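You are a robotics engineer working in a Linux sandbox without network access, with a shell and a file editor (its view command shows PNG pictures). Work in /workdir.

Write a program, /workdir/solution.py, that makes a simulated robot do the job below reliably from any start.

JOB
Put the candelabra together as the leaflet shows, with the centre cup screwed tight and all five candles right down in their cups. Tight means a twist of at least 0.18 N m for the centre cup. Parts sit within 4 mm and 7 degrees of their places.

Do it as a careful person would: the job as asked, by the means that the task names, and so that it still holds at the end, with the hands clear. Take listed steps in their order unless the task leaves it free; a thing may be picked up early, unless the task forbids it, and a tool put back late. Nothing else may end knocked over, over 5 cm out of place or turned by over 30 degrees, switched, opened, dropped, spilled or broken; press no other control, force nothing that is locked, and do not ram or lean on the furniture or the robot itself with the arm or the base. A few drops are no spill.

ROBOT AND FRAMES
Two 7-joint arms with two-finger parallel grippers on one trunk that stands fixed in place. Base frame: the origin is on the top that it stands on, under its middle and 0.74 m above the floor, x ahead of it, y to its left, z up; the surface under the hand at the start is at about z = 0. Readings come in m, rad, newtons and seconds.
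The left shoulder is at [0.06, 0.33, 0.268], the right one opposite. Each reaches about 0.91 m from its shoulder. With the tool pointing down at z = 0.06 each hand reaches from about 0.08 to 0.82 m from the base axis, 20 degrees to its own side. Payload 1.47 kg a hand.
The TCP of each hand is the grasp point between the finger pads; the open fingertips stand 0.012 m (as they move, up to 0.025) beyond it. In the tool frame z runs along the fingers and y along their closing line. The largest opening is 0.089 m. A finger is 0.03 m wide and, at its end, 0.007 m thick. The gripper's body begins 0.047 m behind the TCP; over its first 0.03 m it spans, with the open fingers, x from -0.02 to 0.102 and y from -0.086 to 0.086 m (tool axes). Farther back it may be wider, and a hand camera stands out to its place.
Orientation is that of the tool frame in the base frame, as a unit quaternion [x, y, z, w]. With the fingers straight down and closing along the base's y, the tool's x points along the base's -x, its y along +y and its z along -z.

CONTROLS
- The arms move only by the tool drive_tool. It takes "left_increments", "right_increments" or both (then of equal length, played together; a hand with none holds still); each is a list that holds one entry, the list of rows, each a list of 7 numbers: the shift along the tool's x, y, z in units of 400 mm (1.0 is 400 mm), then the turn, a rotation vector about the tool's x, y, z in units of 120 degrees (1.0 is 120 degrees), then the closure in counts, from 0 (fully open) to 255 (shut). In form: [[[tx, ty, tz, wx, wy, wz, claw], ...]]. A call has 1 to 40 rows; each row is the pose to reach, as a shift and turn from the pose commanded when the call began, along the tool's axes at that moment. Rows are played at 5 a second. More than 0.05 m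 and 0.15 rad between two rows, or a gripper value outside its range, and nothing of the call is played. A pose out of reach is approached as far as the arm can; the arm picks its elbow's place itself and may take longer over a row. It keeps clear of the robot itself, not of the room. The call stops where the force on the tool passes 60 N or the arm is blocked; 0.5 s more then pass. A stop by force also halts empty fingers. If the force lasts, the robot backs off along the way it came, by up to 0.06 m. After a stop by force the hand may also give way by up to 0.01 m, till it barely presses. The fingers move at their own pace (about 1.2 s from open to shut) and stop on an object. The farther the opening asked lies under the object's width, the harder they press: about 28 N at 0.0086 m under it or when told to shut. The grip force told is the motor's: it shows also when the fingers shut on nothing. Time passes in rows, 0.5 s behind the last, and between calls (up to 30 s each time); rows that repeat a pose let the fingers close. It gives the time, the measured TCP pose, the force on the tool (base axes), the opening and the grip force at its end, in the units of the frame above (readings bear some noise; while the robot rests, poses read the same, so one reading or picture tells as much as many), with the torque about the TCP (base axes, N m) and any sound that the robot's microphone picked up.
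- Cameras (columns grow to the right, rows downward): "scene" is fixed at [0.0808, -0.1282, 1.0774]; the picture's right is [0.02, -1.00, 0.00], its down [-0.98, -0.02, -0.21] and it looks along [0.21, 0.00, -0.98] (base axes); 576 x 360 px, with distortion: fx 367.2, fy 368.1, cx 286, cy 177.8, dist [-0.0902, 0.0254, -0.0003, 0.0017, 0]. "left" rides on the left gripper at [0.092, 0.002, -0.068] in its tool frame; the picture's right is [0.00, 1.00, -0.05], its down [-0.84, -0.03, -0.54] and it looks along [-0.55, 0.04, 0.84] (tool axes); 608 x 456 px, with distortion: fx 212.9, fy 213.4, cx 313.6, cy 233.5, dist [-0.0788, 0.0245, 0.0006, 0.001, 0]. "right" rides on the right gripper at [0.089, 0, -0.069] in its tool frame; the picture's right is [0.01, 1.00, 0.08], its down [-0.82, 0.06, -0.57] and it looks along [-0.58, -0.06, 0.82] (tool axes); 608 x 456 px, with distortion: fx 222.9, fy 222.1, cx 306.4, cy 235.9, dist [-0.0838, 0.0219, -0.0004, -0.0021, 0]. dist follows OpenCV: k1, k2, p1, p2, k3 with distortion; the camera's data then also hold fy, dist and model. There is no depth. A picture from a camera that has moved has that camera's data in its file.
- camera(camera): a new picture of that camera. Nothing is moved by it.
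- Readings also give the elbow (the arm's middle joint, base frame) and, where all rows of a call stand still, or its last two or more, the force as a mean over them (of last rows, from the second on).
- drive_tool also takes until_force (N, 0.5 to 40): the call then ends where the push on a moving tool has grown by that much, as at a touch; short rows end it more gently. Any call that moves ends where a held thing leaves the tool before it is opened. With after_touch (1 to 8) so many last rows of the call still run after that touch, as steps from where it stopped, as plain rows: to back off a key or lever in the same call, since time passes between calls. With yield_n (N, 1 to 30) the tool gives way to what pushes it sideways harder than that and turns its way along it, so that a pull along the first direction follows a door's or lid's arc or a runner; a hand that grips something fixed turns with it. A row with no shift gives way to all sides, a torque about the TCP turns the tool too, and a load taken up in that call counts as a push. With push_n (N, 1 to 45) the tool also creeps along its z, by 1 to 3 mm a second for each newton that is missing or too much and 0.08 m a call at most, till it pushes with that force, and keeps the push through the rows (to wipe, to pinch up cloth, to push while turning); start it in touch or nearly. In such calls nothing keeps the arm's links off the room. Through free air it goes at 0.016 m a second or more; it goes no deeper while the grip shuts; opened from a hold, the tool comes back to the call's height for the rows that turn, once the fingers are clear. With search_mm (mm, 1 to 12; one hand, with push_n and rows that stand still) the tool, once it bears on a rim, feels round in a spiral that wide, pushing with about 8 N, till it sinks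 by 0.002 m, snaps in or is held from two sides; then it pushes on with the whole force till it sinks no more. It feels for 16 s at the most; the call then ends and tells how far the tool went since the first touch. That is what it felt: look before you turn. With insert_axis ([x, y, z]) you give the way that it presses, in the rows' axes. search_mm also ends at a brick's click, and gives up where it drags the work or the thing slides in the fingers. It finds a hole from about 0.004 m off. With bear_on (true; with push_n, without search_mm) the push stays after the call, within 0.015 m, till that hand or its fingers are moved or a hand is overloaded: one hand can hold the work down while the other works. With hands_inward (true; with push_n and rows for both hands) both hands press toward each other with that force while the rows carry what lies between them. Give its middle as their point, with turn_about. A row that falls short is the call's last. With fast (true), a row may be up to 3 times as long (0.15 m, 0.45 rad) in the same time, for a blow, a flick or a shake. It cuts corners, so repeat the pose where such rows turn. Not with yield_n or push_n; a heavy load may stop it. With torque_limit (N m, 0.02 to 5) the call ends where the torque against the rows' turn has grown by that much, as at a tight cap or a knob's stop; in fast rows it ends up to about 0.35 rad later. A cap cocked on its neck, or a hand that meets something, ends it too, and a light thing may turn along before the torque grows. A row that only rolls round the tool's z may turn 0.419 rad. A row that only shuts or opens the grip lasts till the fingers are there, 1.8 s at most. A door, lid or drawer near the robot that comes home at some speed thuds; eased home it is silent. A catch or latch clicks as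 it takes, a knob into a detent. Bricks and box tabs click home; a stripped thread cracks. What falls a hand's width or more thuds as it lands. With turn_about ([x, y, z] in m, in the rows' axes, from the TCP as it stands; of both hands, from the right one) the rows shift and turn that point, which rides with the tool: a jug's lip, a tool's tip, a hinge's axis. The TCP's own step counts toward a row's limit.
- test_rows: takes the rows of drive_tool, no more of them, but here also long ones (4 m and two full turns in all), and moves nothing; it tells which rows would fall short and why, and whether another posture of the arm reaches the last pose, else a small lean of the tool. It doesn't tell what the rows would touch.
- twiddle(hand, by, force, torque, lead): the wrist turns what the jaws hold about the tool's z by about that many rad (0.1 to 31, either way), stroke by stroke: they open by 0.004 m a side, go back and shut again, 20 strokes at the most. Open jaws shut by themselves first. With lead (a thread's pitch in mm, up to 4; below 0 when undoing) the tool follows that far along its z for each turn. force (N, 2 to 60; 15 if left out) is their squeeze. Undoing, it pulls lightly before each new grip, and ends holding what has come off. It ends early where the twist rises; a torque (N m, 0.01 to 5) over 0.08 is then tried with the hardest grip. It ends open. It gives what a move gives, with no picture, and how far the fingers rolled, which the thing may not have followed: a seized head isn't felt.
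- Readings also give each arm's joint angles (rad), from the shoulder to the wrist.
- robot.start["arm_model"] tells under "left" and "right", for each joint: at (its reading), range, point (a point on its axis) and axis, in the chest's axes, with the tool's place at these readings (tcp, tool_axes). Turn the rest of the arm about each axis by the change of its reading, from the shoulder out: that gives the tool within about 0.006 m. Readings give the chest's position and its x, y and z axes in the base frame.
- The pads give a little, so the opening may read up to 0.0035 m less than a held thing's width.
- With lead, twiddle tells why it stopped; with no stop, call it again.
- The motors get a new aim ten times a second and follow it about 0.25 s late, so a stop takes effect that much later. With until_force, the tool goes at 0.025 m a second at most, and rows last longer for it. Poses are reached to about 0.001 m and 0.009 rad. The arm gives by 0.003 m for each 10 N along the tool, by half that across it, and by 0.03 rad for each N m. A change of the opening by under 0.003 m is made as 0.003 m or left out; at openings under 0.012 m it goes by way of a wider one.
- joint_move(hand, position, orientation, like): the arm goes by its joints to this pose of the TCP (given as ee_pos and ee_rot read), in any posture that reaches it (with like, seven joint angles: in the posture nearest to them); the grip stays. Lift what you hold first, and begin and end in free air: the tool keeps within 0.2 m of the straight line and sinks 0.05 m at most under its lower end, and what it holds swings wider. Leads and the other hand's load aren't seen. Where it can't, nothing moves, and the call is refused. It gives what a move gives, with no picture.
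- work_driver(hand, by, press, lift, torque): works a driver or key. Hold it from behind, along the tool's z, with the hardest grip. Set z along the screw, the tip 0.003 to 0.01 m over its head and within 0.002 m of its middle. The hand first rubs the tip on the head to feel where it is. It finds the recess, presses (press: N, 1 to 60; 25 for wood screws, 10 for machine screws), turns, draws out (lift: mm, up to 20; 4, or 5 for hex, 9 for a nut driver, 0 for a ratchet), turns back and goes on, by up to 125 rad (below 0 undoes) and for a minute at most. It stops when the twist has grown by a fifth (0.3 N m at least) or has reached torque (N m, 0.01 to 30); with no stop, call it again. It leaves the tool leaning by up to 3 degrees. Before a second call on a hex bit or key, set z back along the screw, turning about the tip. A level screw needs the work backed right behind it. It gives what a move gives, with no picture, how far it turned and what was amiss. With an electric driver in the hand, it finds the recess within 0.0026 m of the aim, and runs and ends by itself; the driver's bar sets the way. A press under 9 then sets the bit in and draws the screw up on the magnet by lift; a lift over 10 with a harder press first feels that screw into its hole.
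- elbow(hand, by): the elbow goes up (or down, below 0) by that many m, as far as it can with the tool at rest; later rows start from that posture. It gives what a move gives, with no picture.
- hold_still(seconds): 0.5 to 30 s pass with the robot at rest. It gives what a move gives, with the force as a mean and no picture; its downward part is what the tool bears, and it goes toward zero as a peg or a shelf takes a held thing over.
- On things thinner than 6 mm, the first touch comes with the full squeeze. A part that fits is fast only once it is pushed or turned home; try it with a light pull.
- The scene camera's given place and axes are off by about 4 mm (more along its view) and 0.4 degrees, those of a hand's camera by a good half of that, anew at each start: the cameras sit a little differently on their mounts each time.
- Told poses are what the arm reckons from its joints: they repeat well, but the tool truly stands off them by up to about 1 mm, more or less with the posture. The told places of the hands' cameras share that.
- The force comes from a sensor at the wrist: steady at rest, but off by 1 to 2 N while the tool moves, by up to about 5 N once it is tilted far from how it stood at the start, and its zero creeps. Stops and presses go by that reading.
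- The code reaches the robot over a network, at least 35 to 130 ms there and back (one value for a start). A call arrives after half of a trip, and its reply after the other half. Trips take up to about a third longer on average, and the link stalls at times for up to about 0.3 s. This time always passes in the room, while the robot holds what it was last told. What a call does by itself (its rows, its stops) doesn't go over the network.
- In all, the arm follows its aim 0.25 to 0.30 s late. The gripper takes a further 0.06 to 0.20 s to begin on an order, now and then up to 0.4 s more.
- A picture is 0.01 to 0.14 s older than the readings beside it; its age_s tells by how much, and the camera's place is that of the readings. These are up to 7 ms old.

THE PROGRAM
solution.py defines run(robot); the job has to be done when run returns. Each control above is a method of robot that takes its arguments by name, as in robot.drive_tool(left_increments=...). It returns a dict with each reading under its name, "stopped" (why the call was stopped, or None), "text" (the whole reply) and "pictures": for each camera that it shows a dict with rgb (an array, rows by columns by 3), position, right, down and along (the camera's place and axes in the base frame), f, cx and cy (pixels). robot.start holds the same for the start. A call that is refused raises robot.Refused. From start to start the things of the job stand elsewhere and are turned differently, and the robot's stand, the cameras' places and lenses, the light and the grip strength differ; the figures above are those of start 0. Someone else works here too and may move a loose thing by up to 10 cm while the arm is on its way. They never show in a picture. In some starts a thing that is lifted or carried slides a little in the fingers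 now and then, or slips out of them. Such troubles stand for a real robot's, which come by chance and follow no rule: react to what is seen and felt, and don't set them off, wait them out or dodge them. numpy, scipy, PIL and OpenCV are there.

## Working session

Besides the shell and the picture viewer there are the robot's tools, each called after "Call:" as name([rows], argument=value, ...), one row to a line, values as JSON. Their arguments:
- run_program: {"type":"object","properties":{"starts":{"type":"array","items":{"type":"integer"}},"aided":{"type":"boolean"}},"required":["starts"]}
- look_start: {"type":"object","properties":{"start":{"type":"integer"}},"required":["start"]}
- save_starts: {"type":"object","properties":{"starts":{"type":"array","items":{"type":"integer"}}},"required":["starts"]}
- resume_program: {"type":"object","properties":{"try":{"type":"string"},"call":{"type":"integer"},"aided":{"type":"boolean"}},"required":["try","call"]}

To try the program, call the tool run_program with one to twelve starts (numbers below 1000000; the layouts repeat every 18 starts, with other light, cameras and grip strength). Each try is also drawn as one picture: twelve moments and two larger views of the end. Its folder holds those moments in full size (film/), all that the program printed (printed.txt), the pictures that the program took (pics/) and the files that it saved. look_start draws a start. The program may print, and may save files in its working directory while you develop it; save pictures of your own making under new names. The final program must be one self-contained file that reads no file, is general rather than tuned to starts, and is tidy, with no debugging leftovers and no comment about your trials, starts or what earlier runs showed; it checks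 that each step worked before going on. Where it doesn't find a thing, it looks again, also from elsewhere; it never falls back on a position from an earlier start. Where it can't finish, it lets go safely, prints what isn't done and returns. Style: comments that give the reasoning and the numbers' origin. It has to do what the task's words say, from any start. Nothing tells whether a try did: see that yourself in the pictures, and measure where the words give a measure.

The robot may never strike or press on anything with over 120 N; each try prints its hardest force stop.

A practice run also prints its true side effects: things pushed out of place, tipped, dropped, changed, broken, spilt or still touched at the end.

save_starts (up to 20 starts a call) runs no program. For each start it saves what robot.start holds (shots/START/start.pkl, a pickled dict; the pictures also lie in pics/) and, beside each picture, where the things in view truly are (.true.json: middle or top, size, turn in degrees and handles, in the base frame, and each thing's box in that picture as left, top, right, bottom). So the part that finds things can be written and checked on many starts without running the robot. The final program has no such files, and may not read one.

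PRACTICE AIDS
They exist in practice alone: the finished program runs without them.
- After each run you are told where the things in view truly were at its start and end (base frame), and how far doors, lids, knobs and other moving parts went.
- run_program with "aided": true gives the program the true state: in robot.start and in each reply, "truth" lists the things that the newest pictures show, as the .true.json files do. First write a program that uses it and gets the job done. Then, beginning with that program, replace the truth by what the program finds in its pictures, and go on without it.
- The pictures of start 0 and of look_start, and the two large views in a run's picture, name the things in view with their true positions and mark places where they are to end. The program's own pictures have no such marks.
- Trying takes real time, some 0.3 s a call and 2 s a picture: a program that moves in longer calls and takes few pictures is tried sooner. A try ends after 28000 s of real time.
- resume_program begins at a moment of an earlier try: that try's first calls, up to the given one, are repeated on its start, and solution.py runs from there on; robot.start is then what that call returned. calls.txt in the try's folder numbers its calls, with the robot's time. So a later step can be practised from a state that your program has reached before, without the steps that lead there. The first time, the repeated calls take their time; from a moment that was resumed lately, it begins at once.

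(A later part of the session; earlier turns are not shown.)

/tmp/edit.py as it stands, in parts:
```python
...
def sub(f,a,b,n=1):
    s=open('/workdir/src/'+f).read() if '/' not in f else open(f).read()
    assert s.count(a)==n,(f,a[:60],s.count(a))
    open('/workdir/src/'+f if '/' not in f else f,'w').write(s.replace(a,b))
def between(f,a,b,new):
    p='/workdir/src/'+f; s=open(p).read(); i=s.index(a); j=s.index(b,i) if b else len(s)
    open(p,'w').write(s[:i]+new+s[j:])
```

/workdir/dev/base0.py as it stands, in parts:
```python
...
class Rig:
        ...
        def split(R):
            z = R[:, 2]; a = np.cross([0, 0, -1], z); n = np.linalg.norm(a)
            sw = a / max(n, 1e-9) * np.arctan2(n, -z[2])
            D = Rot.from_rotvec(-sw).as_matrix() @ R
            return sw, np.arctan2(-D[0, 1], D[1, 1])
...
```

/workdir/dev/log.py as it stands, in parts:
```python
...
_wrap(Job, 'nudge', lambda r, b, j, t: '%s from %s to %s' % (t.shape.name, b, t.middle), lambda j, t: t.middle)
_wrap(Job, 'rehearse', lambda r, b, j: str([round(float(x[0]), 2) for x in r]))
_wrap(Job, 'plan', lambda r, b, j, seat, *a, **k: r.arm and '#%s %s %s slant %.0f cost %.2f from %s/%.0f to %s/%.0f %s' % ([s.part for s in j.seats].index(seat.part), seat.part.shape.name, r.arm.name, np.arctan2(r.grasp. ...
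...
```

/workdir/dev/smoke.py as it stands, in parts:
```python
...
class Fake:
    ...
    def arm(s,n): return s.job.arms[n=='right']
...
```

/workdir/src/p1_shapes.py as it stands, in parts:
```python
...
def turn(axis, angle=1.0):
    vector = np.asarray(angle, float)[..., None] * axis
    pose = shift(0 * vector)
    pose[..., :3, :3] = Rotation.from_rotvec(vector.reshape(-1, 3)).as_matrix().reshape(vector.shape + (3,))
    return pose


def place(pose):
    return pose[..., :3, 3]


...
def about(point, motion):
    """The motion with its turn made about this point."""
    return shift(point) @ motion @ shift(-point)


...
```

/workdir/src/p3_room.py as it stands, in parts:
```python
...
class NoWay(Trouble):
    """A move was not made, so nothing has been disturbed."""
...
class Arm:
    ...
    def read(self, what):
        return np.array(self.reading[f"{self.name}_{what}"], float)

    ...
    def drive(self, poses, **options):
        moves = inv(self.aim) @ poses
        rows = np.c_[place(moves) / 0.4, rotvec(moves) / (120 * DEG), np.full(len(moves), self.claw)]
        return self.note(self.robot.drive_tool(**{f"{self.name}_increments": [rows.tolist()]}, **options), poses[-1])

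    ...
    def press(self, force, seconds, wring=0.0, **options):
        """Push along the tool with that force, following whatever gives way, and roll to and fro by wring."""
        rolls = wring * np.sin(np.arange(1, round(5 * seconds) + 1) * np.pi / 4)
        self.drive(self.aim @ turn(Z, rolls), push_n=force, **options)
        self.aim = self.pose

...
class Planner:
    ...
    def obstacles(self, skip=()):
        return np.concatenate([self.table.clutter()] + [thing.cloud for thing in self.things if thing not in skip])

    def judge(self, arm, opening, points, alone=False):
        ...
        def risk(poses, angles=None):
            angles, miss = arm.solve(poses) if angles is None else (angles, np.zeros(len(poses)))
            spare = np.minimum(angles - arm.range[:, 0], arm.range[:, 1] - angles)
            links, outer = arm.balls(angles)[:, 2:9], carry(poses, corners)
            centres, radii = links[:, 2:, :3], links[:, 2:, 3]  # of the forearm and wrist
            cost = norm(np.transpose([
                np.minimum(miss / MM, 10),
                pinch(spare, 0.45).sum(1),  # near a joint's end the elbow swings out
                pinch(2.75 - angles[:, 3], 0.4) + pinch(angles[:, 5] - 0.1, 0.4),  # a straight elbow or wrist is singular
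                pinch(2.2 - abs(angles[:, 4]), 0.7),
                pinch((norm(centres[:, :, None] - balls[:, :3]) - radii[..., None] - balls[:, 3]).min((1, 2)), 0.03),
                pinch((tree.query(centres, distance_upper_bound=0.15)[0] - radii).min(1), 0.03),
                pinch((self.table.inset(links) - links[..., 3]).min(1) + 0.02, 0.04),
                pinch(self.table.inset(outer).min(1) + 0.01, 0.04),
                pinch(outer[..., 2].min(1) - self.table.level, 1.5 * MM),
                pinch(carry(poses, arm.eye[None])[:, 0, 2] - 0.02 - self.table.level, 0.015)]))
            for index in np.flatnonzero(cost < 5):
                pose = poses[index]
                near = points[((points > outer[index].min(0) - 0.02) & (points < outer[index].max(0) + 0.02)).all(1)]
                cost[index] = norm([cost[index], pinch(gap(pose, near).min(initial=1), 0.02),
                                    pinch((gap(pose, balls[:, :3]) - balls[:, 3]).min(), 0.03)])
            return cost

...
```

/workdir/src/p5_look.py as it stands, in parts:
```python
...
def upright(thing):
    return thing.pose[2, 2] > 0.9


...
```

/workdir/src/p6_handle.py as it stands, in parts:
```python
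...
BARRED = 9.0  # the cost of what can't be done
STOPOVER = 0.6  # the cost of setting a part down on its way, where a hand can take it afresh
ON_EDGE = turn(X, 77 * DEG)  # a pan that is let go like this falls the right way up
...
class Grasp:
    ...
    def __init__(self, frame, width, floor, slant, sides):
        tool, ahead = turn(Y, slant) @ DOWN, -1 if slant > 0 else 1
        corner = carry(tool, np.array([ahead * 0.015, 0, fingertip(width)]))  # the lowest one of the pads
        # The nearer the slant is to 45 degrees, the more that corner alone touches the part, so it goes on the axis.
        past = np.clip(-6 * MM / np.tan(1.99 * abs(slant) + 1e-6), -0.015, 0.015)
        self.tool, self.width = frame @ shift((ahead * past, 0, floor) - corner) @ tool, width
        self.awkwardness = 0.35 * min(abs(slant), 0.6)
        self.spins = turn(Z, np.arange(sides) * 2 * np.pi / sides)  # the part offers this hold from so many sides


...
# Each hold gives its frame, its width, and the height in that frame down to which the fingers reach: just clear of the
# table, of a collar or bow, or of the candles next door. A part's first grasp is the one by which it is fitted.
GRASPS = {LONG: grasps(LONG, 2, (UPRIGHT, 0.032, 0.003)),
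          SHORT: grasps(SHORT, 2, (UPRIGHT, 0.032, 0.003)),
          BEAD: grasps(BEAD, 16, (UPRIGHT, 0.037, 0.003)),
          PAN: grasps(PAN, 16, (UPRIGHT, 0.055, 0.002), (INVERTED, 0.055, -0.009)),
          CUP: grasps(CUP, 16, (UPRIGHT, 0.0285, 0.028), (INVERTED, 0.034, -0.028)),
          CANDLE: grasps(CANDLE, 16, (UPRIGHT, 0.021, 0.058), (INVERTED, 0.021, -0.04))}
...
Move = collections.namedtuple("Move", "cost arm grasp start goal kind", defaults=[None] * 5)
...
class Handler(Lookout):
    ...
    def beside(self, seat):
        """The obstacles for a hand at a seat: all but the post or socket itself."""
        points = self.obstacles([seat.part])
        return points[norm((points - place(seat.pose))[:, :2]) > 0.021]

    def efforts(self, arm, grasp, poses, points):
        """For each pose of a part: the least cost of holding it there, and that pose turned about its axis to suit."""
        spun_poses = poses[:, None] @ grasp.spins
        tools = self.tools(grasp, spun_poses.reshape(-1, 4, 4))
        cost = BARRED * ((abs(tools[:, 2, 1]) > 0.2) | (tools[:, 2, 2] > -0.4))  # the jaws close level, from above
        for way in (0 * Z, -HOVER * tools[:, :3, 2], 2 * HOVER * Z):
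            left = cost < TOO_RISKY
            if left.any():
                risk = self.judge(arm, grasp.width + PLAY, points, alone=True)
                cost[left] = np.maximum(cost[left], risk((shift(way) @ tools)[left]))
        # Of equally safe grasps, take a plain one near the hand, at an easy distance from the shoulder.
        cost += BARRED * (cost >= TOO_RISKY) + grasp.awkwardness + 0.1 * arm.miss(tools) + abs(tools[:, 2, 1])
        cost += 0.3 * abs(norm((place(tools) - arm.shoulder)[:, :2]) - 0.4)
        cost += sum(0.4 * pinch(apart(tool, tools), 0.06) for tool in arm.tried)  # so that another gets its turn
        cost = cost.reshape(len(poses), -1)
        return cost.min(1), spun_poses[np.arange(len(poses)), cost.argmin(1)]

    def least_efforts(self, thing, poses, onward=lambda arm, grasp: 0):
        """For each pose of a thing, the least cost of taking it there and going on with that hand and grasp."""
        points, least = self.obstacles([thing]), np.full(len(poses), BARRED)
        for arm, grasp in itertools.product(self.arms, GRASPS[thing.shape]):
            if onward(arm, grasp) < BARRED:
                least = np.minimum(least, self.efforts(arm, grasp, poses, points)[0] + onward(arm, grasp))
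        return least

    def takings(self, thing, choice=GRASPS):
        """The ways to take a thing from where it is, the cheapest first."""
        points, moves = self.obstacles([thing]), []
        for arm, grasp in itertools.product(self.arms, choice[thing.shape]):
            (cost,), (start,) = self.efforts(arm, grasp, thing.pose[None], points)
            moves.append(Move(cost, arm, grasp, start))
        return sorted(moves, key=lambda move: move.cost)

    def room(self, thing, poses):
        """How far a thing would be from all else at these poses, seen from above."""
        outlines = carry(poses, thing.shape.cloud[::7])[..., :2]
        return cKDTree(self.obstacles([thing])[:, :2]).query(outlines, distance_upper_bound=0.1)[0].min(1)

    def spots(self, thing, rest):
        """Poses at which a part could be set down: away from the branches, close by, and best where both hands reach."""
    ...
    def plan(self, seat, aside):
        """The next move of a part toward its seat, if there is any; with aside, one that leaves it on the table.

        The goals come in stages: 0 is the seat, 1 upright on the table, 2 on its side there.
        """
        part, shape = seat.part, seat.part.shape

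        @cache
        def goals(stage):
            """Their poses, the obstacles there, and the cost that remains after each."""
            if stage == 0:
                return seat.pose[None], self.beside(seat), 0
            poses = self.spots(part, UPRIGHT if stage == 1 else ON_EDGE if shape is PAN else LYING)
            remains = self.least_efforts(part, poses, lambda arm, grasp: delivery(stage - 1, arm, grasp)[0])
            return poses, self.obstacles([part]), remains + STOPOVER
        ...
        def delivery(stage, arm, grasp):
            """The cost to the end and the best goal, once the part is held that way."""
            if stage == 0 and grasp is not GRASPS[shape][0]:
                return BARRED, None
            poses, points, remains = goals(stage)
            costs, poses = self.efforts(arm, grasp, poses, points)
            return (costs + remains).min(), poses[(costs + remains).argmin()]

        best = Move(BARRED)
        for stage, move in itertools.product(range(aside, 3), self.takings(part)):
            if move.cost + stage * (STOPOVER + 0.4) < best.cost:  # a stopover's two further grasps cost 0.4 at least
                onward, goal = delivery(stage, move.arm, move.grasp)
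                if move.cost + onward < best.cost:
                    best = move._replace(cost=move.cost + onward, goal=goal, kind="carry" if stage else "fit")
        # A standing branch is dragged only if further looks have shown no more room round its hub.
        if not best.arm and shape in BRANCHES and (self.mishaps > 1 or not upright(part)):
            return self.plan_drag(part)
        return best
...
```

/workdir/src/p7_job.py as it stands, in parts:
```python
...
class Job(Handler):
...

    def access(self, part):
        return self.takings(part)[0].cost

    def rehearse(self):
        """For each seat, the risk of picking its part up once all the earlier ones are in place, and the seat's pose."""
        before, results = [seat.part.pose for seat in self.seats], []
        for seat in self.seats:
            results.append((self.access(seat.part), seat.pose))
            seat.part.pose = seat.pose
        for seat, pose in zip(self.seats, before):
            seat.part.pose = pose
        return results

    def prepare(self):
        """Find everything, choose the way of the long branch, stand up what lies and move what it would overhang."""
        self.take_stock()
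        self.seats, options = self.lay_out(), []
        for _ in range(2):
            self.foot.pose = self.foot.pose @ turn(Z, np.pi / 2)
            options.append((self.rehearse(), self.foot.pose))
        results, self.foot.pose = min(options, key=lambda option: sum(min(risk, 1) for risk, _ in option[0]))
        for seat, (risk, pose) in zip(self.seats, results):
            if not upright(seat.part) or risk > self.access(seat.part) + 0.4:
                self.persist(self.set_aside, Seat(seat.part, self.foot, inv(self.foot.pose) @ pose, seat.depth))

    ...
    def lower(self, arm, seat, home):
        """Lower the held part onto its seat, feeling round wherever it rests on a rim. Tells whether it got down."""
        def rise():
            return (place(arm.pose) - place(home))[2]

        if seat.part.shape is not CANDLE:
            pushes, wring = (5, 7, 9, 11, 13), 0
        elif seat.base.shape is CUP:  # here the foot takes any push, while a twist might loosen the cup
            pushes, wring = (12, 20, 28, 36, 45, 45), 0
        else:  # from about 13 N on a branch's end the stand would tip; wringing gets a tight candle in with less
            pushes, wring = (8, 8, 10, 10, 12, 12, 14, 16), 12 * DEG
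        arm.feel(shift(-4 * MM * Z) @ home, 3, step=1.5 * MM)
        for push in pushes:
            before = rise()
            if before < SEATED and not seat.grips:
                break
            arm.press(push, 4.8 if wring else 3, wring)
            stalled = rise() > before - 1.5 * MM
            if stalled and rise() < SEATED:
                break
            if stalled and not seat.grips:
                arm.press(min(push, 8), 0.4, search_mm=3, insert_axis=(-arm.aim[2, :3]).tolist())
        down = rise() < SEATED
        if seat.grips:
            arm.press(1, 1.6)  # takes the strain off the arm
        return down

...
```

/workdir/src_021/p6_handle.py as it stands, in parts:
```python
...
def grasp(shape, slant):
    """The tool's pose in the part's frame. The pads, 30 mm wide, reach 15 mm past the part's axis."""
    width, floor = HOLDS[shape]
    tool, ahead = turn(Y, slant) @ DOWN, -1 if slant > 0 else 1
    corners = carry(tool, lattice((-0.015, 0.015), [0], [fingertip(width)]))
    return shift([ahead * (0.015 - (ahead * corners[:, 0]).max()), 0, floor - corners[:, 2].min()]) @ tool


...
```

Call:
resume_program(try="024_start3", call=1, aided=true)

```text
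start 3: the program ran to its end; ended at 5 s after 3 calls; force stops 0; side effects: none; picture: runs/025_start3/film.png
truly, at the start (base frame, m): long branch middle [0.458, -0.06, 0.02], turned -103.0 degrees; spacer bead middle [0.384, -0.415, 0.01], turned -106.0 degrees; short branch middle [0.513, -0.501, 0.02], turned -3.0 degrees; drip pan middle [0.176, -0.284, 0.004], turned 102.0 degrees; drip pan middle [0.161, -0.067, 0.004], turned -29.0 degrees; drip pan middle [0.227, -0.104, 0.004], turned -137.0 degrees; drip pan middle [0.368, 0.081, 0.004], turned -125.0 degrees; red candle middle [0.23, -0.471, 0.053], turned 113.0 degrees; red candle middle [0.212, -0.528, 0.053], turned 134.0 degrees; red candle middle [0.193, -0.585, 0.053], turned 4.0 degrees; red candle middle [0.278, -0.518, 0.053], turned 59.0 degrees; red candle middle [0.26, -0.575, 0.053], turned 133.0 degrees; centre cup middle [0.268, -0.398, 0.022], turned -101.0 degrees; leaflet middle [0.608, -0.018, 0.131], turned -96.0 degrees; candelabra foot middle [0.334, -0.261, 0.08], turned -151.0 degrees; candle holder block middle [0.24, -0.537, 0.011], turned -108.0 degrees
truly, at the end (base frame, m): long branch middle [0.458, -0.06, 0.02], turned -103.0 degrees; spacer bead middle [0.384, -0.415, 0.01], turned -106.0 degrees; short branch middle [0.513, -0.501, 0.02], turned -3.0 degrees; drip pan middle [0.176, -0.284, 0.004], turned 102.0 degrees; drip pan middle [0.161, -0.067, 0.004], turned -29.0 degrees; drip pan middle [0.227, -0.104, 0.004], turned -137.0 degrees; drip pan middle [0.368, 0.081, 0.004], turned -125.0 degrees; red candle middle [0.23, -0.471, 0.053], turned 113.0 degrees; red candle middle [0.212, -0.528, 0.053], turned 134.0 degrees; red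 candle middle [0.193, -0.585, 0.053], turned 4.0 degrees; red candle middle [0.278, -0.518, 0.053], turned 59.0 degrees; red candle middle [0.26, -0.575, 0.053], turned 133.0 degrees; centre cup middle [0.268, -0.398, 0.022], turned -101.0 degrees; leaflet middle [0.608, -0.018, 0.131], turned -96.0 degrees; candelabra foot middle [0.334, -0.261, 0.08], turned -151.0 degrees; candle holder block middle [0.24, -0.537, 0.011], turned -108.0 degrees
[ 0.4627 -0.0213  0.2677] [0.0, 1.0, 0.0, 0.0]
{'push_n': 3, 'insert_axis': [0.5, 0, 0.866]} [-0.0036  0.0002 -0.0063] [0.0, 1.0, 0.0, 0.0] None time: 1.6
left_ee_pos: [0.4591, -0.0211, 0.2614]
left_ee_rot: [0.0, 1.0, 0.0, 0.0]
left_ft_force: [0.2, 0.0, 0.1]
left_mean force: [0.07, -0.08, -0.01]
left_moment: [0.0, 0.02, -0.01]
left_opening: 0.0889
left_finger_force: 0.1
left_joint angles: [0.496, 0.194, 0.25, 1.712, -0.051, 1.241, -2.384]
le
{'push_n': 3, 'insert_axis': [0.5, 0, 0.866], 'turn_about': [0, 0, 0.02]} [-0.006  -0.0002 -0.0101] [0.0, 1.0, 0.001, -0.001] None time: 3.8
left_ee_pos: [0.4531, -0.0213, 0.2513]
left_ee_rot: [0.0, 1.0, 0.001, -0.001]
left_ft_force: [0.3, 0.1, 0.0]
left_moment: [0.0, 0.05, -0.01]
left_opening: 0.0889
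left_finger_force: 0.0
left_joint angles: [0.487, 0.185, 0.265, 1.754, -0.052, 1.211, -2.375]
left_elbow: [0.1449, 0.2691, 0.547
{'push_n': 3, 'insert_axis': [0.5, 0, 0.866], 'bear_on': True} [-0.0018 -0.0006 -0.0029] [-0.001, 1.0, 0.001, -0.001] None time: 5.0
left_ee_pos: [0.4513, -0.0219, 0.2484]
left_ee_rot: [-0.001, 1.0, 0.001, -0.001]
left_ft_force: [0.2, 0.3, 0.0]
left_mean force: [0.23, 0.04, 0.03]
left_still pressing with: 3
left_moment: [-0.05, 0.03, -0.01]
left_opening: 0.0889
left_finger_force: 0.0
left_joint angles: [0.487, 0.183, 0.
```

```bash
cd /workdir && cp -r src src_024 && cat dev/edit.py && python3 - <<'EOF'
exec(open('dev/edit.py').read())
f='src/p3_room.py'
sub(f,'''        """Push along the tool with that force, following whatever gives way, and roll to and fro by wring."""
        rolls = wring * np.sin(np.arange(1, round(5 * seconds) + 1) * np.pi / 4)
        self.drive(self.aim @ turn(Z, rolls), push_n=force, **options)
''','''        """Push straight down with that force, following whatever gives way, and turn the load to and fro by wring."""
        rolls = turn(Z, wring * np.sin(np.arange(1, round(5 * seconds) + 1) * np.pi / 4))
        poses = about(self.held.middle if self.held else place(self.aim), rolls) @ self.aim
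        self.drive(poses, push_n=force, insert_axis=(-self.aim[2, :3]).tolist(), **options)
''')
sub(f,"# a straight elbow or wrist is singular","# a folded elbow, a straight wrist")
f='src/p7_job.py'
sub(f,"arm.press(min(push, 8), 0.4, search_mm=3, insert_axis=(-arm.aim[2, :3]).tolist())","arm.press(min(push, 8), 0.4, search_mm=3)")
sub(f,'''        """For each seat, the risk of picking its part up once all the earlier ones are in place, and the seat's pose."""''',
'''        """For each seat, once all the earlier ones are filled: the cost of getting its part, of reaching it, and its pose."""''')
sub(f,"results.append((self.access(seat.part), seat.pose))","results.append((self.access(seat.part), self.reach(seat), seat.pose))")
sub(f,'''            options.append((self.rehearse(), self.foot.pose))
        results, self.foot.pose = min(options, key=lambda option: sum(min(risk, 1) for risk, _ in option[0]))
        for seat, (risk, pose) in zip(self.seats, results):
            if not upright(seat.part) or risk > self.access(seat.part) + 0.4:
''','''            results = self.rehearse()
            # A part that would be hemmed in can be moved beforehand, which caps its cost.
            options.append((sum(min(access, 1) + reach for access, reach, _ in results), results, self.foot.pose))
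        _, results, self.foot.pose = min(options, key=lambda option: option[0])
        for seat, (access, _, pose) in zip(self.seats, results):
            if not upright(seat.part) or access > self.access(seat.part) + 0.4:
''')
sub(f,'''    def access(self, part):
        return self.takings(part)[0].cost

''','')
f='src/p6_handle.py'
sub(f,"        self.awkwardness = 0.35 * min(abs(slant), 0.6)\n","        self.slant = abs(slant)\n")
sub(f,"+ grasp.awkwardness + 0.1","+ 0.35 * min(grasp.slant, 0.6) + 0.1")
sub(f,"# table, of a collar or bow, or of the candles next door. A part's first grasp is the one by which it is fitted.","# table, of a collar or bow, or of the candles next door.")
sub(f,'''    def room(self, thing, poses):''','''    def access(self, thing):
        return self.takings(thing)[0].cost

    def fitting(self, seat, arm, grasp):
        """The cost of putting a part on its seat with that hand and grasp, and its pose there."""
        # The cup has to be spun about the tool's axis. For the rest, a slight slant adds to the arms' reach;
        # but a slanted arm gives way sideways as it presses, so the second step, 22 degrees, costs more than a stopover.
        if grasp.slant > 25 * DEG * (seat.part.shape is not CUP):
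            return BARRED, None
        (cost,), (pose,) = self.efforts(arm, grasp, seat.pose[None], self.beside(seat))
        return cost + 7 * grasp.slant ** 2, pose

    def reach(self, seat):
        return min(self.fitting(seat, arm, grasp)[0] for arm in self.arms for grasp in GRASPS[seat.part.shape])

    def room(self, thing, poses):''')
between(f,"        part, shape = seat.part, seat.part.shape\n","        best = Move(BARRED)\n        for stage",'''        part, shape, points = seat.part, seat.part.shape, self.obstacles([seat.part])
        if self.reach(seat) >= BARRED:
            raise NoWay(f"neither hand reaches the place of the {shape.name}")

        @cache
        def goals(stage):
            """Their poses on the table, and the cost that remains after each."""
            poses = self.spots(part, UPRIGHT if stage == 1 else ON_EDGE if shape is PAN else LYING)
            return poses, self.least_efforts(part, poses, lambda arm, grasp: delivery(stage - 1, arm, grasp)[0]) + STOPOVER

        @cache
        def delivery(stage, arm, grasp):
            """The cost to the end and the best goal, once the part is held that way."""
            if stage == 0:
                return self.fitting(seat, arm, grasp)
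            poses, remains = goals(stage)
            costs, poses = self.efforts(arm, grasp, poses, points)
            return (costs + remains).min(), poses[(costs + remains).argmin()]

''')
EOF
sed -n '/def plan(self/,/def plan_drag/p' src/p6_handle.py
sed -i 's/str(\[round(float(x\[0\]), 2) for x in r\]))/str([round(float(x[0]), 2) for x in r]) + " reach " + str([round(float(x[1]), 2) for x in r]))/' dev/log.py; cat dev/smoke.py dev/resume.py
```

```text
import sys
def sub(f,a,b,n=1):
    s=open('/workdir/src/'+f).read() if '/' not in f else open(f).read()
    assert s.count(a)==n,(f,a[:60],s.count(a))
    open('/workdir/src/'+f if '/' not in f else f,'w').write(s.replace(a,b))
def between(f,a,b,new):
    p='/workdir/src/'+f; s=open(p).read(); i=s.index(a); j=s.index(b,i) if b else len(s)
    open(p,'w').write(s[:i]+new+s[j:])
    def plan(self, seat, aside):
        """The next move of a part toward its seat, if there is any; with aside, one that leaves it on the table.

        The goals come in stages: 0 is the seat, 1 upright on the table, 2 on its side there.
        """
        part, shape = seat.part, seat.part.shape

        @cache
        def goals(stage):
            """Their poses, the obstacles there, and the cost that remains after each."""
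            if stage == 0:
                return seat.pose[None], self.beside(seat), 0
            poses = self.spots(part, UPRIGHT if stage == 1 else ON_EDGE if shape is PAN else LYING)
            remains = self.least_efforts(part, poses, lambda arm, grasp: delivery(stage - 1, arm, grasp)[0])
            return poses, self.obstacles([part]), remains + STOPOVER

        @cache
        def delivery(stage, arm, grasp):
            """The cost to the end and the best goal, once the part is held that way."""
            if stage == 0 and grasp is not GRASPS[shape][0]:
                return BARRED, None
            poses, points, remains = goals(stage)
            costs, poses = self.efforts(arm, grasp, poses, points)
            return (costs + remains).min(), poses[(costs + remains).argmin()]

        best = Move(BARRED)
        for stage, move in itertools.product(range(aside, 3), self.takings(part)):
            if move.cost + stage * (STOPOVER + 0.4) < best.cost:  # a stopover's two further grasps cost 0.4 at least
                onward, goal = delivery(stage, move.arm, move.grasp)
                if move.cost + onward < best.cost:
                    best = move._replace(cost=move.cost + onward, goal=goal, kind="carry" if stage else "fit")
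        # A standing branch is dragged only if further looks have shown no more room round its hub.
        if not best.arm and shape in BRANCHES and (self.mishaps > 1 or not upright(part)):
            return self.plan_drag(part)
        return best

    def plan_drag(self, branch):
# runs the job from a snapshot against a kinematic stand-in, with the vision stubbed
exec(open('/workdir/dev/lib.py').read())
class Fake:
    class Refused(Exception): pass
    def out(s,arm,pose,stop=None,q=None):
        a=copy.copy(arm); a.held=None; put(a,pose,q); r=a.reading; r['stopped']=stop; s.calls+=1
        r[arm.name+'_opening']=max(WIDEST*(1-arm.claw/255),s.width); r[arm.name+'_moment']=[0,0,0.3*(arm.claw==255)]; return r
    def arm(s,n): return s.job.arms[n=='right']
    def joint_move(s,hand,position,orientation,like): return s.out(s.arm(hand),shift(position)@turn(Rotation.from_quat(orientation).as_rotvec()),q=np.array(like))
    def twiddle(s,hand,**k): return s.out(s.arm(hand),s.arm(hand).aim,'x')
    def drive_tool(s,**k):
        n='left' if 'left_increments' in k else 'right'; rows=np.array(k[n+'_increments'][0]); assert len(rows)<=40,len(rows)
        P=shift(rows[:,:3]*.4)@turn(rows[:,3:6]*120*DEG); D=inv(np.concatenate([[np.eye(4)],P[:-1]]))@P
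        assert norm(place(D)).max()<.05 and norm(rotvec(D)).max()<.15
        return s.out(s.arm(n),s.arm(n).aim@P[-1])
def stub(job,r,v):
    r.job=job; r.width=0; r.calls=0; Arm.look=lambda a:copy.copy(v)
    globals()['track']=lambda *a,**k:1; globals()['refine']=lambda *a,**k:None
    job.sight_held=lambda *a:None; job.sight_stand=lambda *a:True; job.table.carve=lambda v:None; job.prepare=lambda:None
    def take(t,m): r.width=m.grasp.width; Job.take(job,t,m)
    def gauge(seat,views):
        seat.part.pose=seat.pose
        if seat.part not in job.built: job.built.append(seat.part)
    def find_again(t):
        return rested(PAN,shift(place(t.pose)),job.table.level) if t.shape is PAN and 70<tilt(t.pose)<80 else t.pose
    job.take=take; job.gauge=gauge; job.find_again=find_again
if __name__=='__main__':
    d=sys.argv[1]; V,M,L=run_views(d,False); r=Fake(); job,seat=restore(d,int(sys.argv[2]),r); stub(job,r,V[0])
    Trouble.__init__=lambda s,*a:print('TROUBLE',*a)
    job.work(); job.withdraw(); print(job.undone(),r.calls)
# usage: resume.py RUN SNAP  -> solution.py that carries on from that snapshot
import sys,pickle,base64,subprocess
subprocess.run('/workdir/dev/build.sh')
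L=pickle.load(open(sys.argv[1]+'/log.pkl','rb')); tag,call,blob=L['snaps'][int(sys.argv[2])]
open('/workdir/solution.py','a').write(f'''
import base64 as _b64
_BLOB = {base64.b64encode(blob)!r}
def _jinit(self, robot):
    SH = {{s.name: s for s in (FOOT, *KIT)}}
    class U(_pk.Unpickler):
        def persistent_load(s, p): return {{'shape':lambda:SH[p[1]],'class':lambda:globals()[p[1]],'none':lambda:None,'robot':lambda:robot}}[p[0]]()
    job, extra = U(_io.BytesIO(_zlib.decompress(_b64.b64decode(_BLOB)))).load()
    self.__dict__.update(job.__dict__); _LOG_JOB[:] = [self]; _LOG['calls'] = {call}
Job.__init__ = _jinit
Job.prepare = lambda self: None
''' + (open(sys.argv[3]).read() if len(sys.argv)>3 else ''))
print('resume at call',call,tag)Traceback (most recent call last):
  File "<stdin>", line 52, in <module>
  File "<string>", line 7, in between
FileNotFoundError: [Errno 2] No such file or directory: '/workdir/src/src/p6_handle.py'
```

```bash
cd /workdir && python3 - <<'EOF'
exec(open('dev/edit.py').read())
between('p6_handle.py',"        part, shape = seat.part, seat.part.shape\n","        best = Move(BARRED)\n        for stage",'''        part, shape, points = seat.part, seat.part.shape, self.obstacles([seat.part])
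        if self.reach(seat) >= BARRED:
            raise NoWay(f"neither hand reaches the place of the {shape.name}")

        @cache
        def goals(stage):
            """Their poses on the table, and the cost that remains after each."""
            poses = self.spots(part, UPRIGHT if stage == 1 else ON_EDGE if shape is PAN else LYING)
            return poses, self.least_efforts(part, poses, lambda arm, grasp: delivery(stage - 1, arm, grasp)[0]) + STOPOVER

        @cache
        def delivery(stage, arm, grasp):
            """The cost to the end and the best goal, once the part is held that way."""
            if stage == 0:
                return self.fitting(seat, arm, grasp)
            poses, remains = goals(stage)
            costs, poses = self.efforts(arm, grasp, poses, points)
            return (costs + remains).min(), poses[(costs + remains).argmin()]

''')
EOF
dev/build.sh; cat dev/ctx.sh dev/brief.sh dev/show.sh; grep -h "refused" runs/024_start*/printed.txt | sed 's/\[snap.*//' | cut -c1-260 | sed 's/[0-9.]\+/N/g' | sort | uniq -c; dev/ctx.sh runs/024_start35 "held up" 6 1 4
```

```text
#!/bin/bash
# ctx.sh RUN PATTERN BEFORE AFTER [max]
grep -E -m ${5:-1} -B$3 -A$4 "$2" /workdir/runs/$1/printed.txt | sed -e 's/ q \[[^]]*\]//' -e 's/ M \[[^]]*\]//' -e 's/ e \[[^]]*\]//' -e 's/STOP stopped in row/STOP/' -e 's/  */ /g' | cut -c1-${W:-150}
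#!/bin/bash
# brief.sh RUN FROMPATTERN LINES
grep -E '^\*|TROUBLE|Not done|Stopped|put together|Error' /workdir/runs/$1/printed.txt | grep -v -E 'sight_post|track foot|no free way|candidates|====|rehearse|^\* find' | sed -n "/${2:-plan}/,\$p" | sed -e 's/ *([0-9.]*s)$//' -e 's/  */ /g' -e 's/\[ /[/g' -e 's/ \]/]/g' -e 's/^\* //' -e 's/centre //; s/drip //; s/ branch//; s/TROUBLE the/!/' | cut -c1-${W:-130} | head -${3:-40}
#!/bin/bash
grep -n -E '^\*|TROUBLE|Not done|Stopped|put together|Error|error' /workdir/runs/$1/printed.txt | cut -c1-${2:-170}
     22   TROUBLE the left arm refused a move: it found no way there; nothing moved 
      2   TROUBLE the right arm refused a move: it found no way there; nothing moved grep: /workdir/runs/runs/024_start35/printed.txt: No such file or directory
```

```bash
cd /workdir && grep -E -m4 -B5 "held up" runs/024_start35/printed.txt | sed -e 's/ M \[[^]]*\]//' -e 's/  */ /g' | cut -c1-260
```

```text
 [554] press<lower<insert l [450.1 131.2 260.5] e [0. 0. 0.] yaw -152.0 lean 0.8 F [-4. 6.5 27.7] op 21.1 q [ 0.4 -0.1 0. 2.1 -0. 1.2 1. ] t 1237.5 
 [555] press<lower<insert l [450.4 132.4 232.3] e [0. 0. 0.] yaw -152.0 lean 0.8 F [-3.1 8.4 27.4] op 20.8 q [ 0.4 -0.1 0. 2.2 -0. 1.1 1. ] t 1241.2 
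* lower candle True calls 5 off(tool) [ 4.8 0.3 17.9] (0.0s)
 [556] open_to<let_go<advance l [450.3 132.7 232.3] e [-0.1 0.3 0. ] yaw -152.1 lean 0.8 F [ 0.8 -0.5 -0.6] op 41.5 q [ 0.4 -0.1 0. 2.2 -0. 1.1 1. ] t 1243.0 
 [557] move<let_go<advance l [445.8 129.8 284.6] e [0. 0. 0.] yaw -152.2 lean 0.3 F [ 0.6 -0.5 -0.4] op 41.5 q [ 0.4 -0.2 0.1 2. 0. 1.2 1. ] t 1244.6 
 TROUBLE the left hand was held up [snap 26]
--
 [580] press<lower<advance l [455.7 133.9 257.2] e [ 0.9 -0.4 -1.3] yaw 28.3 lean 5.8 F [-5.3 5.1 28.6] op 20.8 q [ 0.5 -0.1 -0.1 2. 0.1 1.3 -2.3] t 1292.8 
 [581] press<lower<advance l [454.5 134.5 229.2] e [0. 0. 0.] yaw 28.3 lean 5.7 F [-2.8 8.1 28.1] op 20.8 q [ 0.5 -0.1 -0.1 2.1 0.1 1.2 -2.3] t 1296.5 
* lower candle True calls 5 off(tool) [-1.6 0. 20.4] (0.0s)
 [582] open_to<let_go<advance l [454.4 134.6 228.7] e [-0.1 0.1 -0.5] yaw 28.3 lean 5.7 F [ 1. -0.1 -0.4] op 41.5 q [ 0.5 -0.1 -0.1 2.1 0.1 1.2 -2.3] t 1298.5 
 [583] move<let_go<advance l [457. 135.8 280.8] e [0. 0. 0.] yaw 28.2 lean 6.3 F [ 0.4 -0.6 -0.4] op 41.5 q [ 0.5 -0.1 -0.1 2. 0.1 1.3 -2.3] t 1300.1 
 TROUBLE the left hand was held up [snap 29]
--
 [606] press<lower<advance l [455. 132.9 256.2] e [ 0.5 -1.5 -1.7] yaw 73.1 lean 6.3 F [-6.2 4.4 28.5] op 21.1 q [ 0.5 -0.1 -0.1 2. 0.1 1.3 -1.5] t 1350.3 
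 [607] press<lower<advance l [451.4 131.8 230.8] e [0. 0. 0.] yaw 73.1 lean 6.0 F [-8. 4.1 27.4] op 20.8 q [ 0.5 -0.1 -0.1 2.1 0.1 1.2 -1.5] t 1354.0 
* lower candle True calls 5 off(tool) [ 2.3 1.2 19.3] (0.0s)
 [608] open_to<let_go<advance l [451.2 131.9 230.7] e [-0.2 0.1 -0.1] yaw 73.1 lean 6.1 F [ 0.8 -0.3 -0.4] op 41.5 q [ 0.5 -0.1 -0.1 2.1 0.1 1.2 -1.5] t 1355.8 
 [609] move<let_go<advance l [457. 135.7 283.5] e [0. 0. 0.] yaw 73.1 lean 6.1 F [ 0.5 -0.6 -0.4] op 41.5 q [ 0.5 -0.1 -0.1 1.9 0.1 1.3 -1.5] t 1357.4 
 TROUBLE the left hand was held up [snap 32]
--
 [632] press<lower<advance l [453.5 129.7 255. ] e [ 0.1 -0.3 -0.1] yaw 163.3 lean 4.0 F [-7.1 4.2 29. ] op 20.8 q [ 0.4 -0.1 0. 2. 0. 1.2 0.1] t 1408.8 
 [633] press<lower<advance l [454.1 128.9 222.5] e [0. 0. 0.] yaw 163.4 lean 3.6 F [ 1.8 2.1 24.1] op 20.8 q [ 0.4 -0. 0. 2.1 0. 1.1 0.1] t 1412.4 
* lower candle True calls 5 off(tool) [ 2.6 1.2 27.4] (0.0s)
 [634] open_to<let_go<advance l [454.1 129. 222.4] e [ 0. 0.1 -0.1] yaw 163.4 lean 3.6 F [ 0.6 -0.3 -0.4] op 41.5 q [ 0.4 -0. 0. 2.1 0. 1.1 0.1] t 1414.2 
 [635] move<let_go<advance l [454.4 131.5 275.1] e [0. 0. 0.] yaw 163.4 lean 4.6 F [ 0.6 -0.1 -0.7] op 41.5 q [ 0.4 -0.1 0. 2. 0. 1.3 0.1] t 1415.8 
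 TROUBLE the left hand was held up [snap 35]
```

```bash
cd /workdir && sed -n '/\[550\]/,$p' runs/024_start35/printed.txt | grep -v -E 'travel|look [0-9]|track foot' | sed -e 's/ M \[[^]]*\]//' -e 's/ q \[[^]]*\]//' -e 's/  */ /g' | cut -c1-220 | head -120
```

```text
 [551] feel<lower<insert l [445.9 130.1 267.4] e [0. 0. 0.] yaw -152.3 lean 0.2 F [-0.5 -0.4 -0.7] op 20.8 t 1226.7 STOP stopped in row 18 (left hand): the force on the tool changed by as muc {'stopped in row 18 (left ha
 [552] press<lower<insert l [446.6 129.8 265.7] e [ 0.6 -0.7 -1.7] yaw -152.2 lean 0.1 F [-4.9 2.2 13.1] op 20.8 t 1230.3 
 [553] press<lower<insert l [447.7 129.9 264. ] e [ 1.1 0.1 -1.7] yaw -152.2 lean 0.2 F [-4.9 3.6 19.6] op 20.8 t 1233.9 
 [554] press<lower<insert l [450.1 131.2 260.5] e [0. 0. 0.] yaw -152.0 lean 0.8 F [-4. 6.5 27.7] op 21.1 t 1237.5 
 [555] press<lower<insert l [450.4 132.4 232.3] e [0. 0. 0.] yaw -152.0 lean 0.8 F [-3.1 8.4 27.4] op 20.8 t 1241.2 
* lower candle True calls 5 off(tool) [ 4.8 0.3 17.9] (0.0s)
 [556] open_to<let_go<advance l [450.3 132.7 232.3] e [-0.1 0.3 0. ] yaw -152.1 lean 0.8 F [ 0.8 -0.5 -0.6] op 41.5 t 1243.0 
 [557] move<let_go<advance l [445.8 129.8 284.6] e [0. 0. 0.] yaw -152.2 lean 0.3 F [ 0.6 -0.5 -0.4] op 41.5 t 1244.6 
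 TROUBLE the left hand was held up [snap 26]
* ==== recover candle after call 557 [snap 27]
 [559] open_to<look_at<<genexpr> l [502. 133.2 321.7] e [ 0.4 -0.2 -0.1] yaw -179.9 lean 0.2 F [ 0.5 -0.6 -0.7] op 88.3 t 1248.0 
* gauge candle rise 8.8 agree 0.76 err [ 0.8 -0.4 0.9] tilt 6.4/7 (1.2s)
* ==== advance candle after call 571 [snap 28]
* plan #12 candle left slant -0 cost 0.05 from [0.45 0.13 0.18]/6 to [0.45 0.13 0.17]/0 fit (1.2s)
 [572] open_to<take<advance l [453.1 136.5 380.6] e [ 0.3 -0.2 -0.3] yaw 60.1 lean 0.0 F [ 0.5 -0.4 -0.8] op 41.5 t 1273.9 
* track candle 0.78 err [ 1.2 -0.1 0.9] tilt 6.4/7 (0.0s)
 [575] feel<take<advance l [454.3 134.3 258.7] e [-0.1 -0.2 0.2] yaw 28.2 lean 6.3 F [ 0.4 0. -0.5] op 41.5 t 1279.2 
 [576] open_to<take<advance l [454.4 134.3 258.7] e [-0. -0.2 0.2] yaw 28.0 lean 6.3 F [ 0.4 0.2 -0.5] op 20.8 t 1280.8 
 [577] feel<lower<advance l [454.4 134.3 258.7] e [0. 0. 0.] yaw 28.0 lean 6.3 F [ 0.5 0.2 -0.1] op 20.8 t 1282.0 STOP stopped in row 3 (left hand): the force on the tool changed by as much {'stopped in row 3 (left hand)
 [578] press<lower<advance l [454.4 134.3 258.7] e [-0. -0.2 -0. ] yaw 28.2 lean 6.3 F [-2.1 2.3 11.5] op 20.8 t 1285.6 
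 [579] press<lower<advance l [454.8 134.3 258.5] e [ 0.4 0. -0.2] yaw 28.2 lean 6.2 F [-3.3 3.7 19.6] op 20.8 t 1289.2 
 [580] press<lower<advance l [455.7 133.9 257.2] e [ 0.9 -0.4 -1.3] yaw 28.3 lean 5.8 F [-5.3 5.1 28.6] op 20.8 t 1292.8 
 [581] press<lower<advance l [454.5 134.5 229.2] e [0. 0. 0.] yaw 28.3 lean 5.7 F [-2.8 8.1 28.1] op 20.8 t 1296.5 
* lower candle True calls 5 off(tool) [-1.6 0. 20.4] (0.0s)
 [582] open_to<let_go<advance l [454.4 134.6 228.7] e [-0.1 0.1 -0.5] yaw 28.3 lean 5.7 F [ 1. -0.1 -0.4] op 41.5 t 1298.5 
 [583] move<let_go<advance l [457. 135.8 280.8] e [0. 0. 0.] yaw 28.2 lean 6.3 F [ 0.4 -0.6 -0.4] op 41.5 t 1300.1 
 TROUBLE the left hand was held up [snap 29]
* ==== recover candle after call 583 [snap 30]
 [585] open_to<look_at<<genexpr> l [501.8 133.1 322.3] e [-0. 0.1 0.5] yaw 180.0 lean 0.1 F [ 0.5 -0.1 -0.6] op 88.7 t 1305.9 
* gauge candle rise 8.0 agree 0.76 err [-0.2 0.4 1.1] tilt 6.3/7 (1.3s)
* ==== advance candle after call 597 [snap 31]
* plan #12 candle left slant -0 cost 0.13 from [0.45 0.13 0.17]/6 to [0.45 0.13 0.17]/0 fit (1.3s)
 [598] open_to<take<advance l [452.8 135.5 381.5] e [-0.3 -1. 0.6] yaw 60.1 lean 0.2 F [ 0.7 -0.1 -0.4] op 41.2 t 1331.9 
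* track candle 0.74 err [-0.1 1. 1.1] tilt 6.3/7 (0.0s)
 [601] feel<take<advance l [454.2 134.6 258. ] e [ 0.1 -0.1 0.3] yaw 73.3 lean 6.1 F [ 0.6 0.1 -0.1] op 41.2 t 1336.7 
 [602] open_to<take<advance l [454.2 134.7 258.1] e [0.1 0. 0.4] yaw 73.3 lean 6.1 F [0.4 0. 0. ] op 20.8 t 1338.3 
 [603] feel<lower<advance l [454.2 134.7 258.1] e [0. 0. 0.] yaw 73.3 lean 6.1 F [ 0.4 -0.1 0.2] op 20.8 t 1339.5 STOP stopped in row 3 (left hand): the force on the tool changed by as much {'stopped in row 3 (left hand)
 [604] press<lower<advance l [454.3 134.6 258. ] e [ 0.2 -0.1 -0.1] yaw 73.3 lean 6.2 F [-2.2 2. 11.7] op 20.8 t 1343.1 
 [605] press<lower<advance l [454.5 134.4 257.9] e [ 0.2 -0.2 -0.1] yaw 73.2 lean 6.0 F [-3.4 3.7 19.5] op 20.8 t 1346.7 
 [606] press<lower<advance l [455. 132.9 256.2] e [ 0.5 -1.5 -1.7] yaw 73.1 lean 6.3 F [-6.2 4.4 28.5] op 21.1 t 1350.3 
 [607] press<lower<advance l [451.4 131.8 230.8] e [0. 0. 0.] yaw 73.1 lean 6.0 F [-8. 4.1 27.4] op 20.8 t 1354.0 
* lower candle True calls 5 off(tool) [ 2.3 1.2 19.3] (0.0s)
 [608] open_to<let_go<advance l [451.2 131.9 230.7] e [-0.2 0.1 -0.1] yaw 73.1 lean 6.1 F [ 0.8 -0.3 -0.4] op 41.5 t 1355.8 
 [609] move<let_go<advance l [457. 135.7 283.5] e [0. 0. 0.] yaw 73.1 lean 6.1 F [ 0.5 -0.6 -0.4] op 41.5 t 1357.4 
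 TROUBLE the left hand was held up [snap 32]
* ==== recover candle after call 609 [snap 33]
 [611] open_to<look_at<<genexpr> l [501.8 132.2 321.8] e [-0.2 -0.7 -0. ] yaw 179.9 lean 0.2 F [ 0.4 -0.3 -0.6] op 88.7 t 1362.3 
* gauge candle rise 5.1 agree 0.79 err [ 0.6 -0.3 0.4] tilt 4.8/5 (1.2s)
* ==== advance candle after call 623 [snap 34]
* plan #12 candle left slant -0 cost 0.09 from [0.45 0.13 0.17]/5 to [0.45 0.13 0.17]/0 fit (1.2s)
 [624] open_to<take<advance l [453.4 135.8 380.8] e [-0. -0.4 -0.1] yaw 60.1 lean 0.1 F [ 1.1 -0.4 -0.4] op 41.2 t 1388.3 
* track candle 0.70 err [-0.2 -0.2 0.4] tilt 4.8/5 (0.0s)
 [627] feel<take<advance l [453.1 130.1 255.2] e [ 0.6 -1.1 0.1] yaw 163.4 lean 4.6 F [ 0.6 -0.1 -0.3] op 41.2 t 1395.1 
 [628] open_to<take<advance l [453.1 130.3 255.3] e [ 0.6 -0.9 0.2] yaw 163.4 lean 4.5 F [ 0.9 0.2 -0.1] op 20.8 t 1396.7 
 [629] feel<lower<advance l [453.1 130.3 255.3] e [0. 0. 0.] yaw 163.4 lean 4.5 F [ 0.8 0. -0.1] op 20.8 t 1397.9 STOP stopped in row 3 (left hand): the force on the tool changed by as much {'stopped in row 3 (left hand)
 [630] press<lower<advance l [453.2 130.2 255.2] e [ 0.7 -1. 0. ] yaw 163.4 lean 4.5 F [-2. 2.4 11.3] op 20.8 t 1401.5 
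 [631] press<lower<advance l [453.4 130. 255.1] e [ 0.2 -0.2 -0.1] yaw 163.3 lean 4.1 F [-2.8 2.1 20.3] op 20.8 t 1405.1 
 [632] press<lower<advance l [453.5 129.7 255. ] e [ 0.1 -0.3 -0.1] yaw 163.3 lean 4.0 F [-7.1 4.2 29. ] op 20.8 t 1408.8 
 [633] press<lower<advance l [454.1 128.9 222.5] e [0. 0. 0.] yaw 163.4 lean 3.6 F [ 1.8 2.1 24.1] op 20.8 t 1412.4 
* lower candle True calls 5 off(tool) [ 2.6 1.2 27.4] (0.0s)
 [634] open_to<let_go<advance l [454.1 129. 222.4] e [ 0. 0.1 -0.1] yaw 163.4 lean 3.6 F [ 0.6 -0.3 -0.4] op 41.5 t 1414.2 
 [635] move<let_go<advance l [454.4 131.5 275.1] e [0. 0. 0.] yaw 163.4 lean 4.6 F [ 0.6 -0.1 -0.7] op 41.5 t 1415.8 
 TROUBLE the left hand was held up [snap 35]
* ==== recover candle after call 635 [snap 36]
 [636] feel<free_hands<recover l [459.3 131.5 334.7] e [ 0.1 -0.6 -0.2] yaw 163.4 lean 4.6 F [ 0.8 -0.1 -0.5] op 41.5 t 1419.7 
 [638] open_to<look_at<<genexpr> l [502.4 131.8 322.4] e [ 0.1 -0.8 0.6] yaw -180.0 lean 0.1 F [ 0.7 0.1 -0.5] op 88.7 t 1422.9 
* gauge candle rise 1.8 agree 0.74 err [ 0.9 0.4 -0.6] tilt 3.0/4 (1.3s)
* ==== advance candle after call 650 [snap 37]
* gauge candle rise -0.5 agree 0.70 err [ 0.5 -0.3 0.4] tilt 1.5/2 (1.5s)
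* gauge candle rise -0.6 agree 0.72 err [0.7 0.5 0.4] tilt 1.3/2 (1.6s)
* gauge candle rise -0.2 agree 0.60 err [ 1. -0.4 0.4] tilt 2.3/3 (1.6s)
* gauge candle rise -0.2 agree 0.70 err [ 1. -0. 0.4] tilt 1.7/2 (1.5s)
* gauge candle rise 2.3 agree 0.72 err [ 1. 0.5 -0.6] tilt 3.4/4 (1.5s)
The candelabra is put together.
 
cpu 209 calls 659 views 157
```

```bash
cd /workdir && cat > dev/centre.py <<'EOF'
import sys,re,glob
for d in sys.argv[1:]:
    T=open(d+'/printed.txt').read().split('\n'); seat=None; out=[]; cur=[]
    for l in T:
        m=re.match(r'\* plan #(\d+) candle',l)
        if m: seat=int(m.group(1))
        elif l.startswith('* plan'): seat=None
        m=re.search(r'(feel|press)<lower<\w+ \w \[(.*?)\].* lean (\S+) F \[(.*?)\] M \[(.*?)\]',l)
        if m and seat: cur.append(([float(x) for x in m.group(2).split()],[float(x) for x in m.group(4).split()]))
        m=re.match(r'\* lower candle (\w+) calls \d+ off\(tool\) \[(.*?)\]',l)
        if m and cur:
            home=cur[-1][0][2]+float(m.group(2).split()[2])
            if seat==12: out.append('| '+' '.join('%.0f(%.0f/%.0f)'%(p[2]-home,(f[0]**2+f[1]**2)**.5,f[2]) for p,f in cur))
            else: out.append('%d'%(len(cur)-1))
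            cur=[]
        m=re.match(r'\* gauge candle rise (\S+) .* tilt (\S+)',l)
        if m and seat==12: out.append('-> %s t%s'%m.groups()); seat=None
    print(d[5:],' '.join(out))
EOF
python3 dev/centre.py runs/01[6-9]_start* runs/02[0-4]_start* | grep '|'
```

```text
020_start1 1 1 1 0 | 6(2/0) -0(1/0) -> -1.0 t1.5/2
020_start4 1 1 1 1 | 10(1/0) 0(1/-1) -> -1.1 t2.1/2
021_start0 6 4 4 4 | 18(0/-1) 16(4/5) 16(4/7) 8(0/-1) -0(4/9) -0(5/11) -> 0.2 t0.4/0
021_start10 3 3 4 3 | 17(1/0) 16(4/5) 9(1/0) -0(2/7) -0(3/10) -> -1.1 t1.1/1
021_start11 4 5 5 4 | 16(3/-1) 16(4/6) 9(2/1) 2(2/5) -0(3/8) -> -3.4 t0.8/2
021_start13 2 1 3 3 | 15(1/-2) 4(3/2) -0(2/6) -0(2/9) -> 0.3 t0.3/0
021_start2 7 5 6 4 | 18(0/0) 18(2/5) 9(0/-0) -2(3/6) -2(4/10) -> -3.0 t0.6/1
021_start5 3 2 3 2 | 18(2/0) 7(4/2) 0(3/7) 0(5/10) -> -1.2 t0.1/1
021_start7 3 4 5 3 | 16(1/0) 12(1/4) 5(1/5) -1(1/9) -1(2/10) -> -1.8 t0.5/1
021_start8 4 3 3 4 | 17(1/0) 16(4/4) 11(1/0) 2(2/5) -0(4/10) -> 1.3 t0.8/1
021_start9 3 3 3 3 | 17(1/0) 14(3/3) 5(4/5) -1(3/10) -1(3/10) -> -0.8 t0.7/0
023_start12 5 5 5 4 | 16(1/0) 15(4/11) 12(6/20) -2(8/25) -2(12/36) -2(4/1) -> -1.1 t0.5/1
023_start15 4 4 3 3 | 17(1/0) 13(4/11) 1(6/19) 1(10/28) 1(2/1) -> 1.4 t0.3/0
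023_start18 3 3 3 3 | 16(1/-1) 0(5/11) -0(6/20) -0(2/0) -> -3.0 t0.5/2
023_start2 4 3 3 3 | 17(1/-3) 1(6/13) 1(7/19) 1(3/2) -> 0.6 t1.4/1
023_start6 5 4 5 4 | 21(0/0) 18(3/11) 5(4/17) 4(9/28) 4(11/37) -30(5/36) -> 0.0 t2.0/2
024_start14 4 3 3 3 | 15(0/1) 12(3/11) -1(5/19) -1(9/28) -1(4/0) -> 0.8 t0.4/0
024_start16 3 3 4 3 | 16(1/2) 13(3/12) 0(7/20) 0(10/27) 0(3/1) -> 0.5 t0.2/0
024_start17 3 3 3 4 | 17(1/-1) -0(5/12) -0(6/19) -0(3/2) -> 0.7 t0.0/0
024_start18 3 3 3 3 | 17(0/0) -0(5/13) -1(6/19) -1(3/0) -> -2.8 t0.4/2
024_start19 3 3 3 3 | 17(1/-1) 6(2/9) -0(5/20) -0(8/28) -0(3/1) -> -2.8 t0.6/2
024_start22 3 3 3 4 | 16(1/0) 0(3/7) -0(7/19) -0(2/0) -> -0.6 t0.4/0
024_start26 3 3 3 3 | 9(2/-2) 0(4/13) 0(7/20) 0(3/2) -> -0.5 t0.4/0
024_start32 3 3 3 3 | 16(0/0) -1(5/12) -1(7/19) -1(2/1) -> -1.5 t0.6/2
024_start33 2 3 3 3 | 18(1/0) 2(1/12) 2(6/19) 2(2/1) -> -0.9 t0.5/0
024_start35 5 5 5 5 | 17(1/-1) 15(5/13) 14(6/20) 10(8/28) -18(9/27) -> 8.8 t6.4/7 | 9(1/-0) 9(3/12) 9(5/20) 8(7/29) -20(9/28) -> 8.0 t6.3/7 | 8(0/0) 8(3/12) 8(5/20) 6(8/28) -19(9/27) -> 5.1 t4.8/5 | 5(1/-0) 5(3/11) 5(4/20) 5(8/29) -27(3/24) -> 1.8 t3.0/4
```

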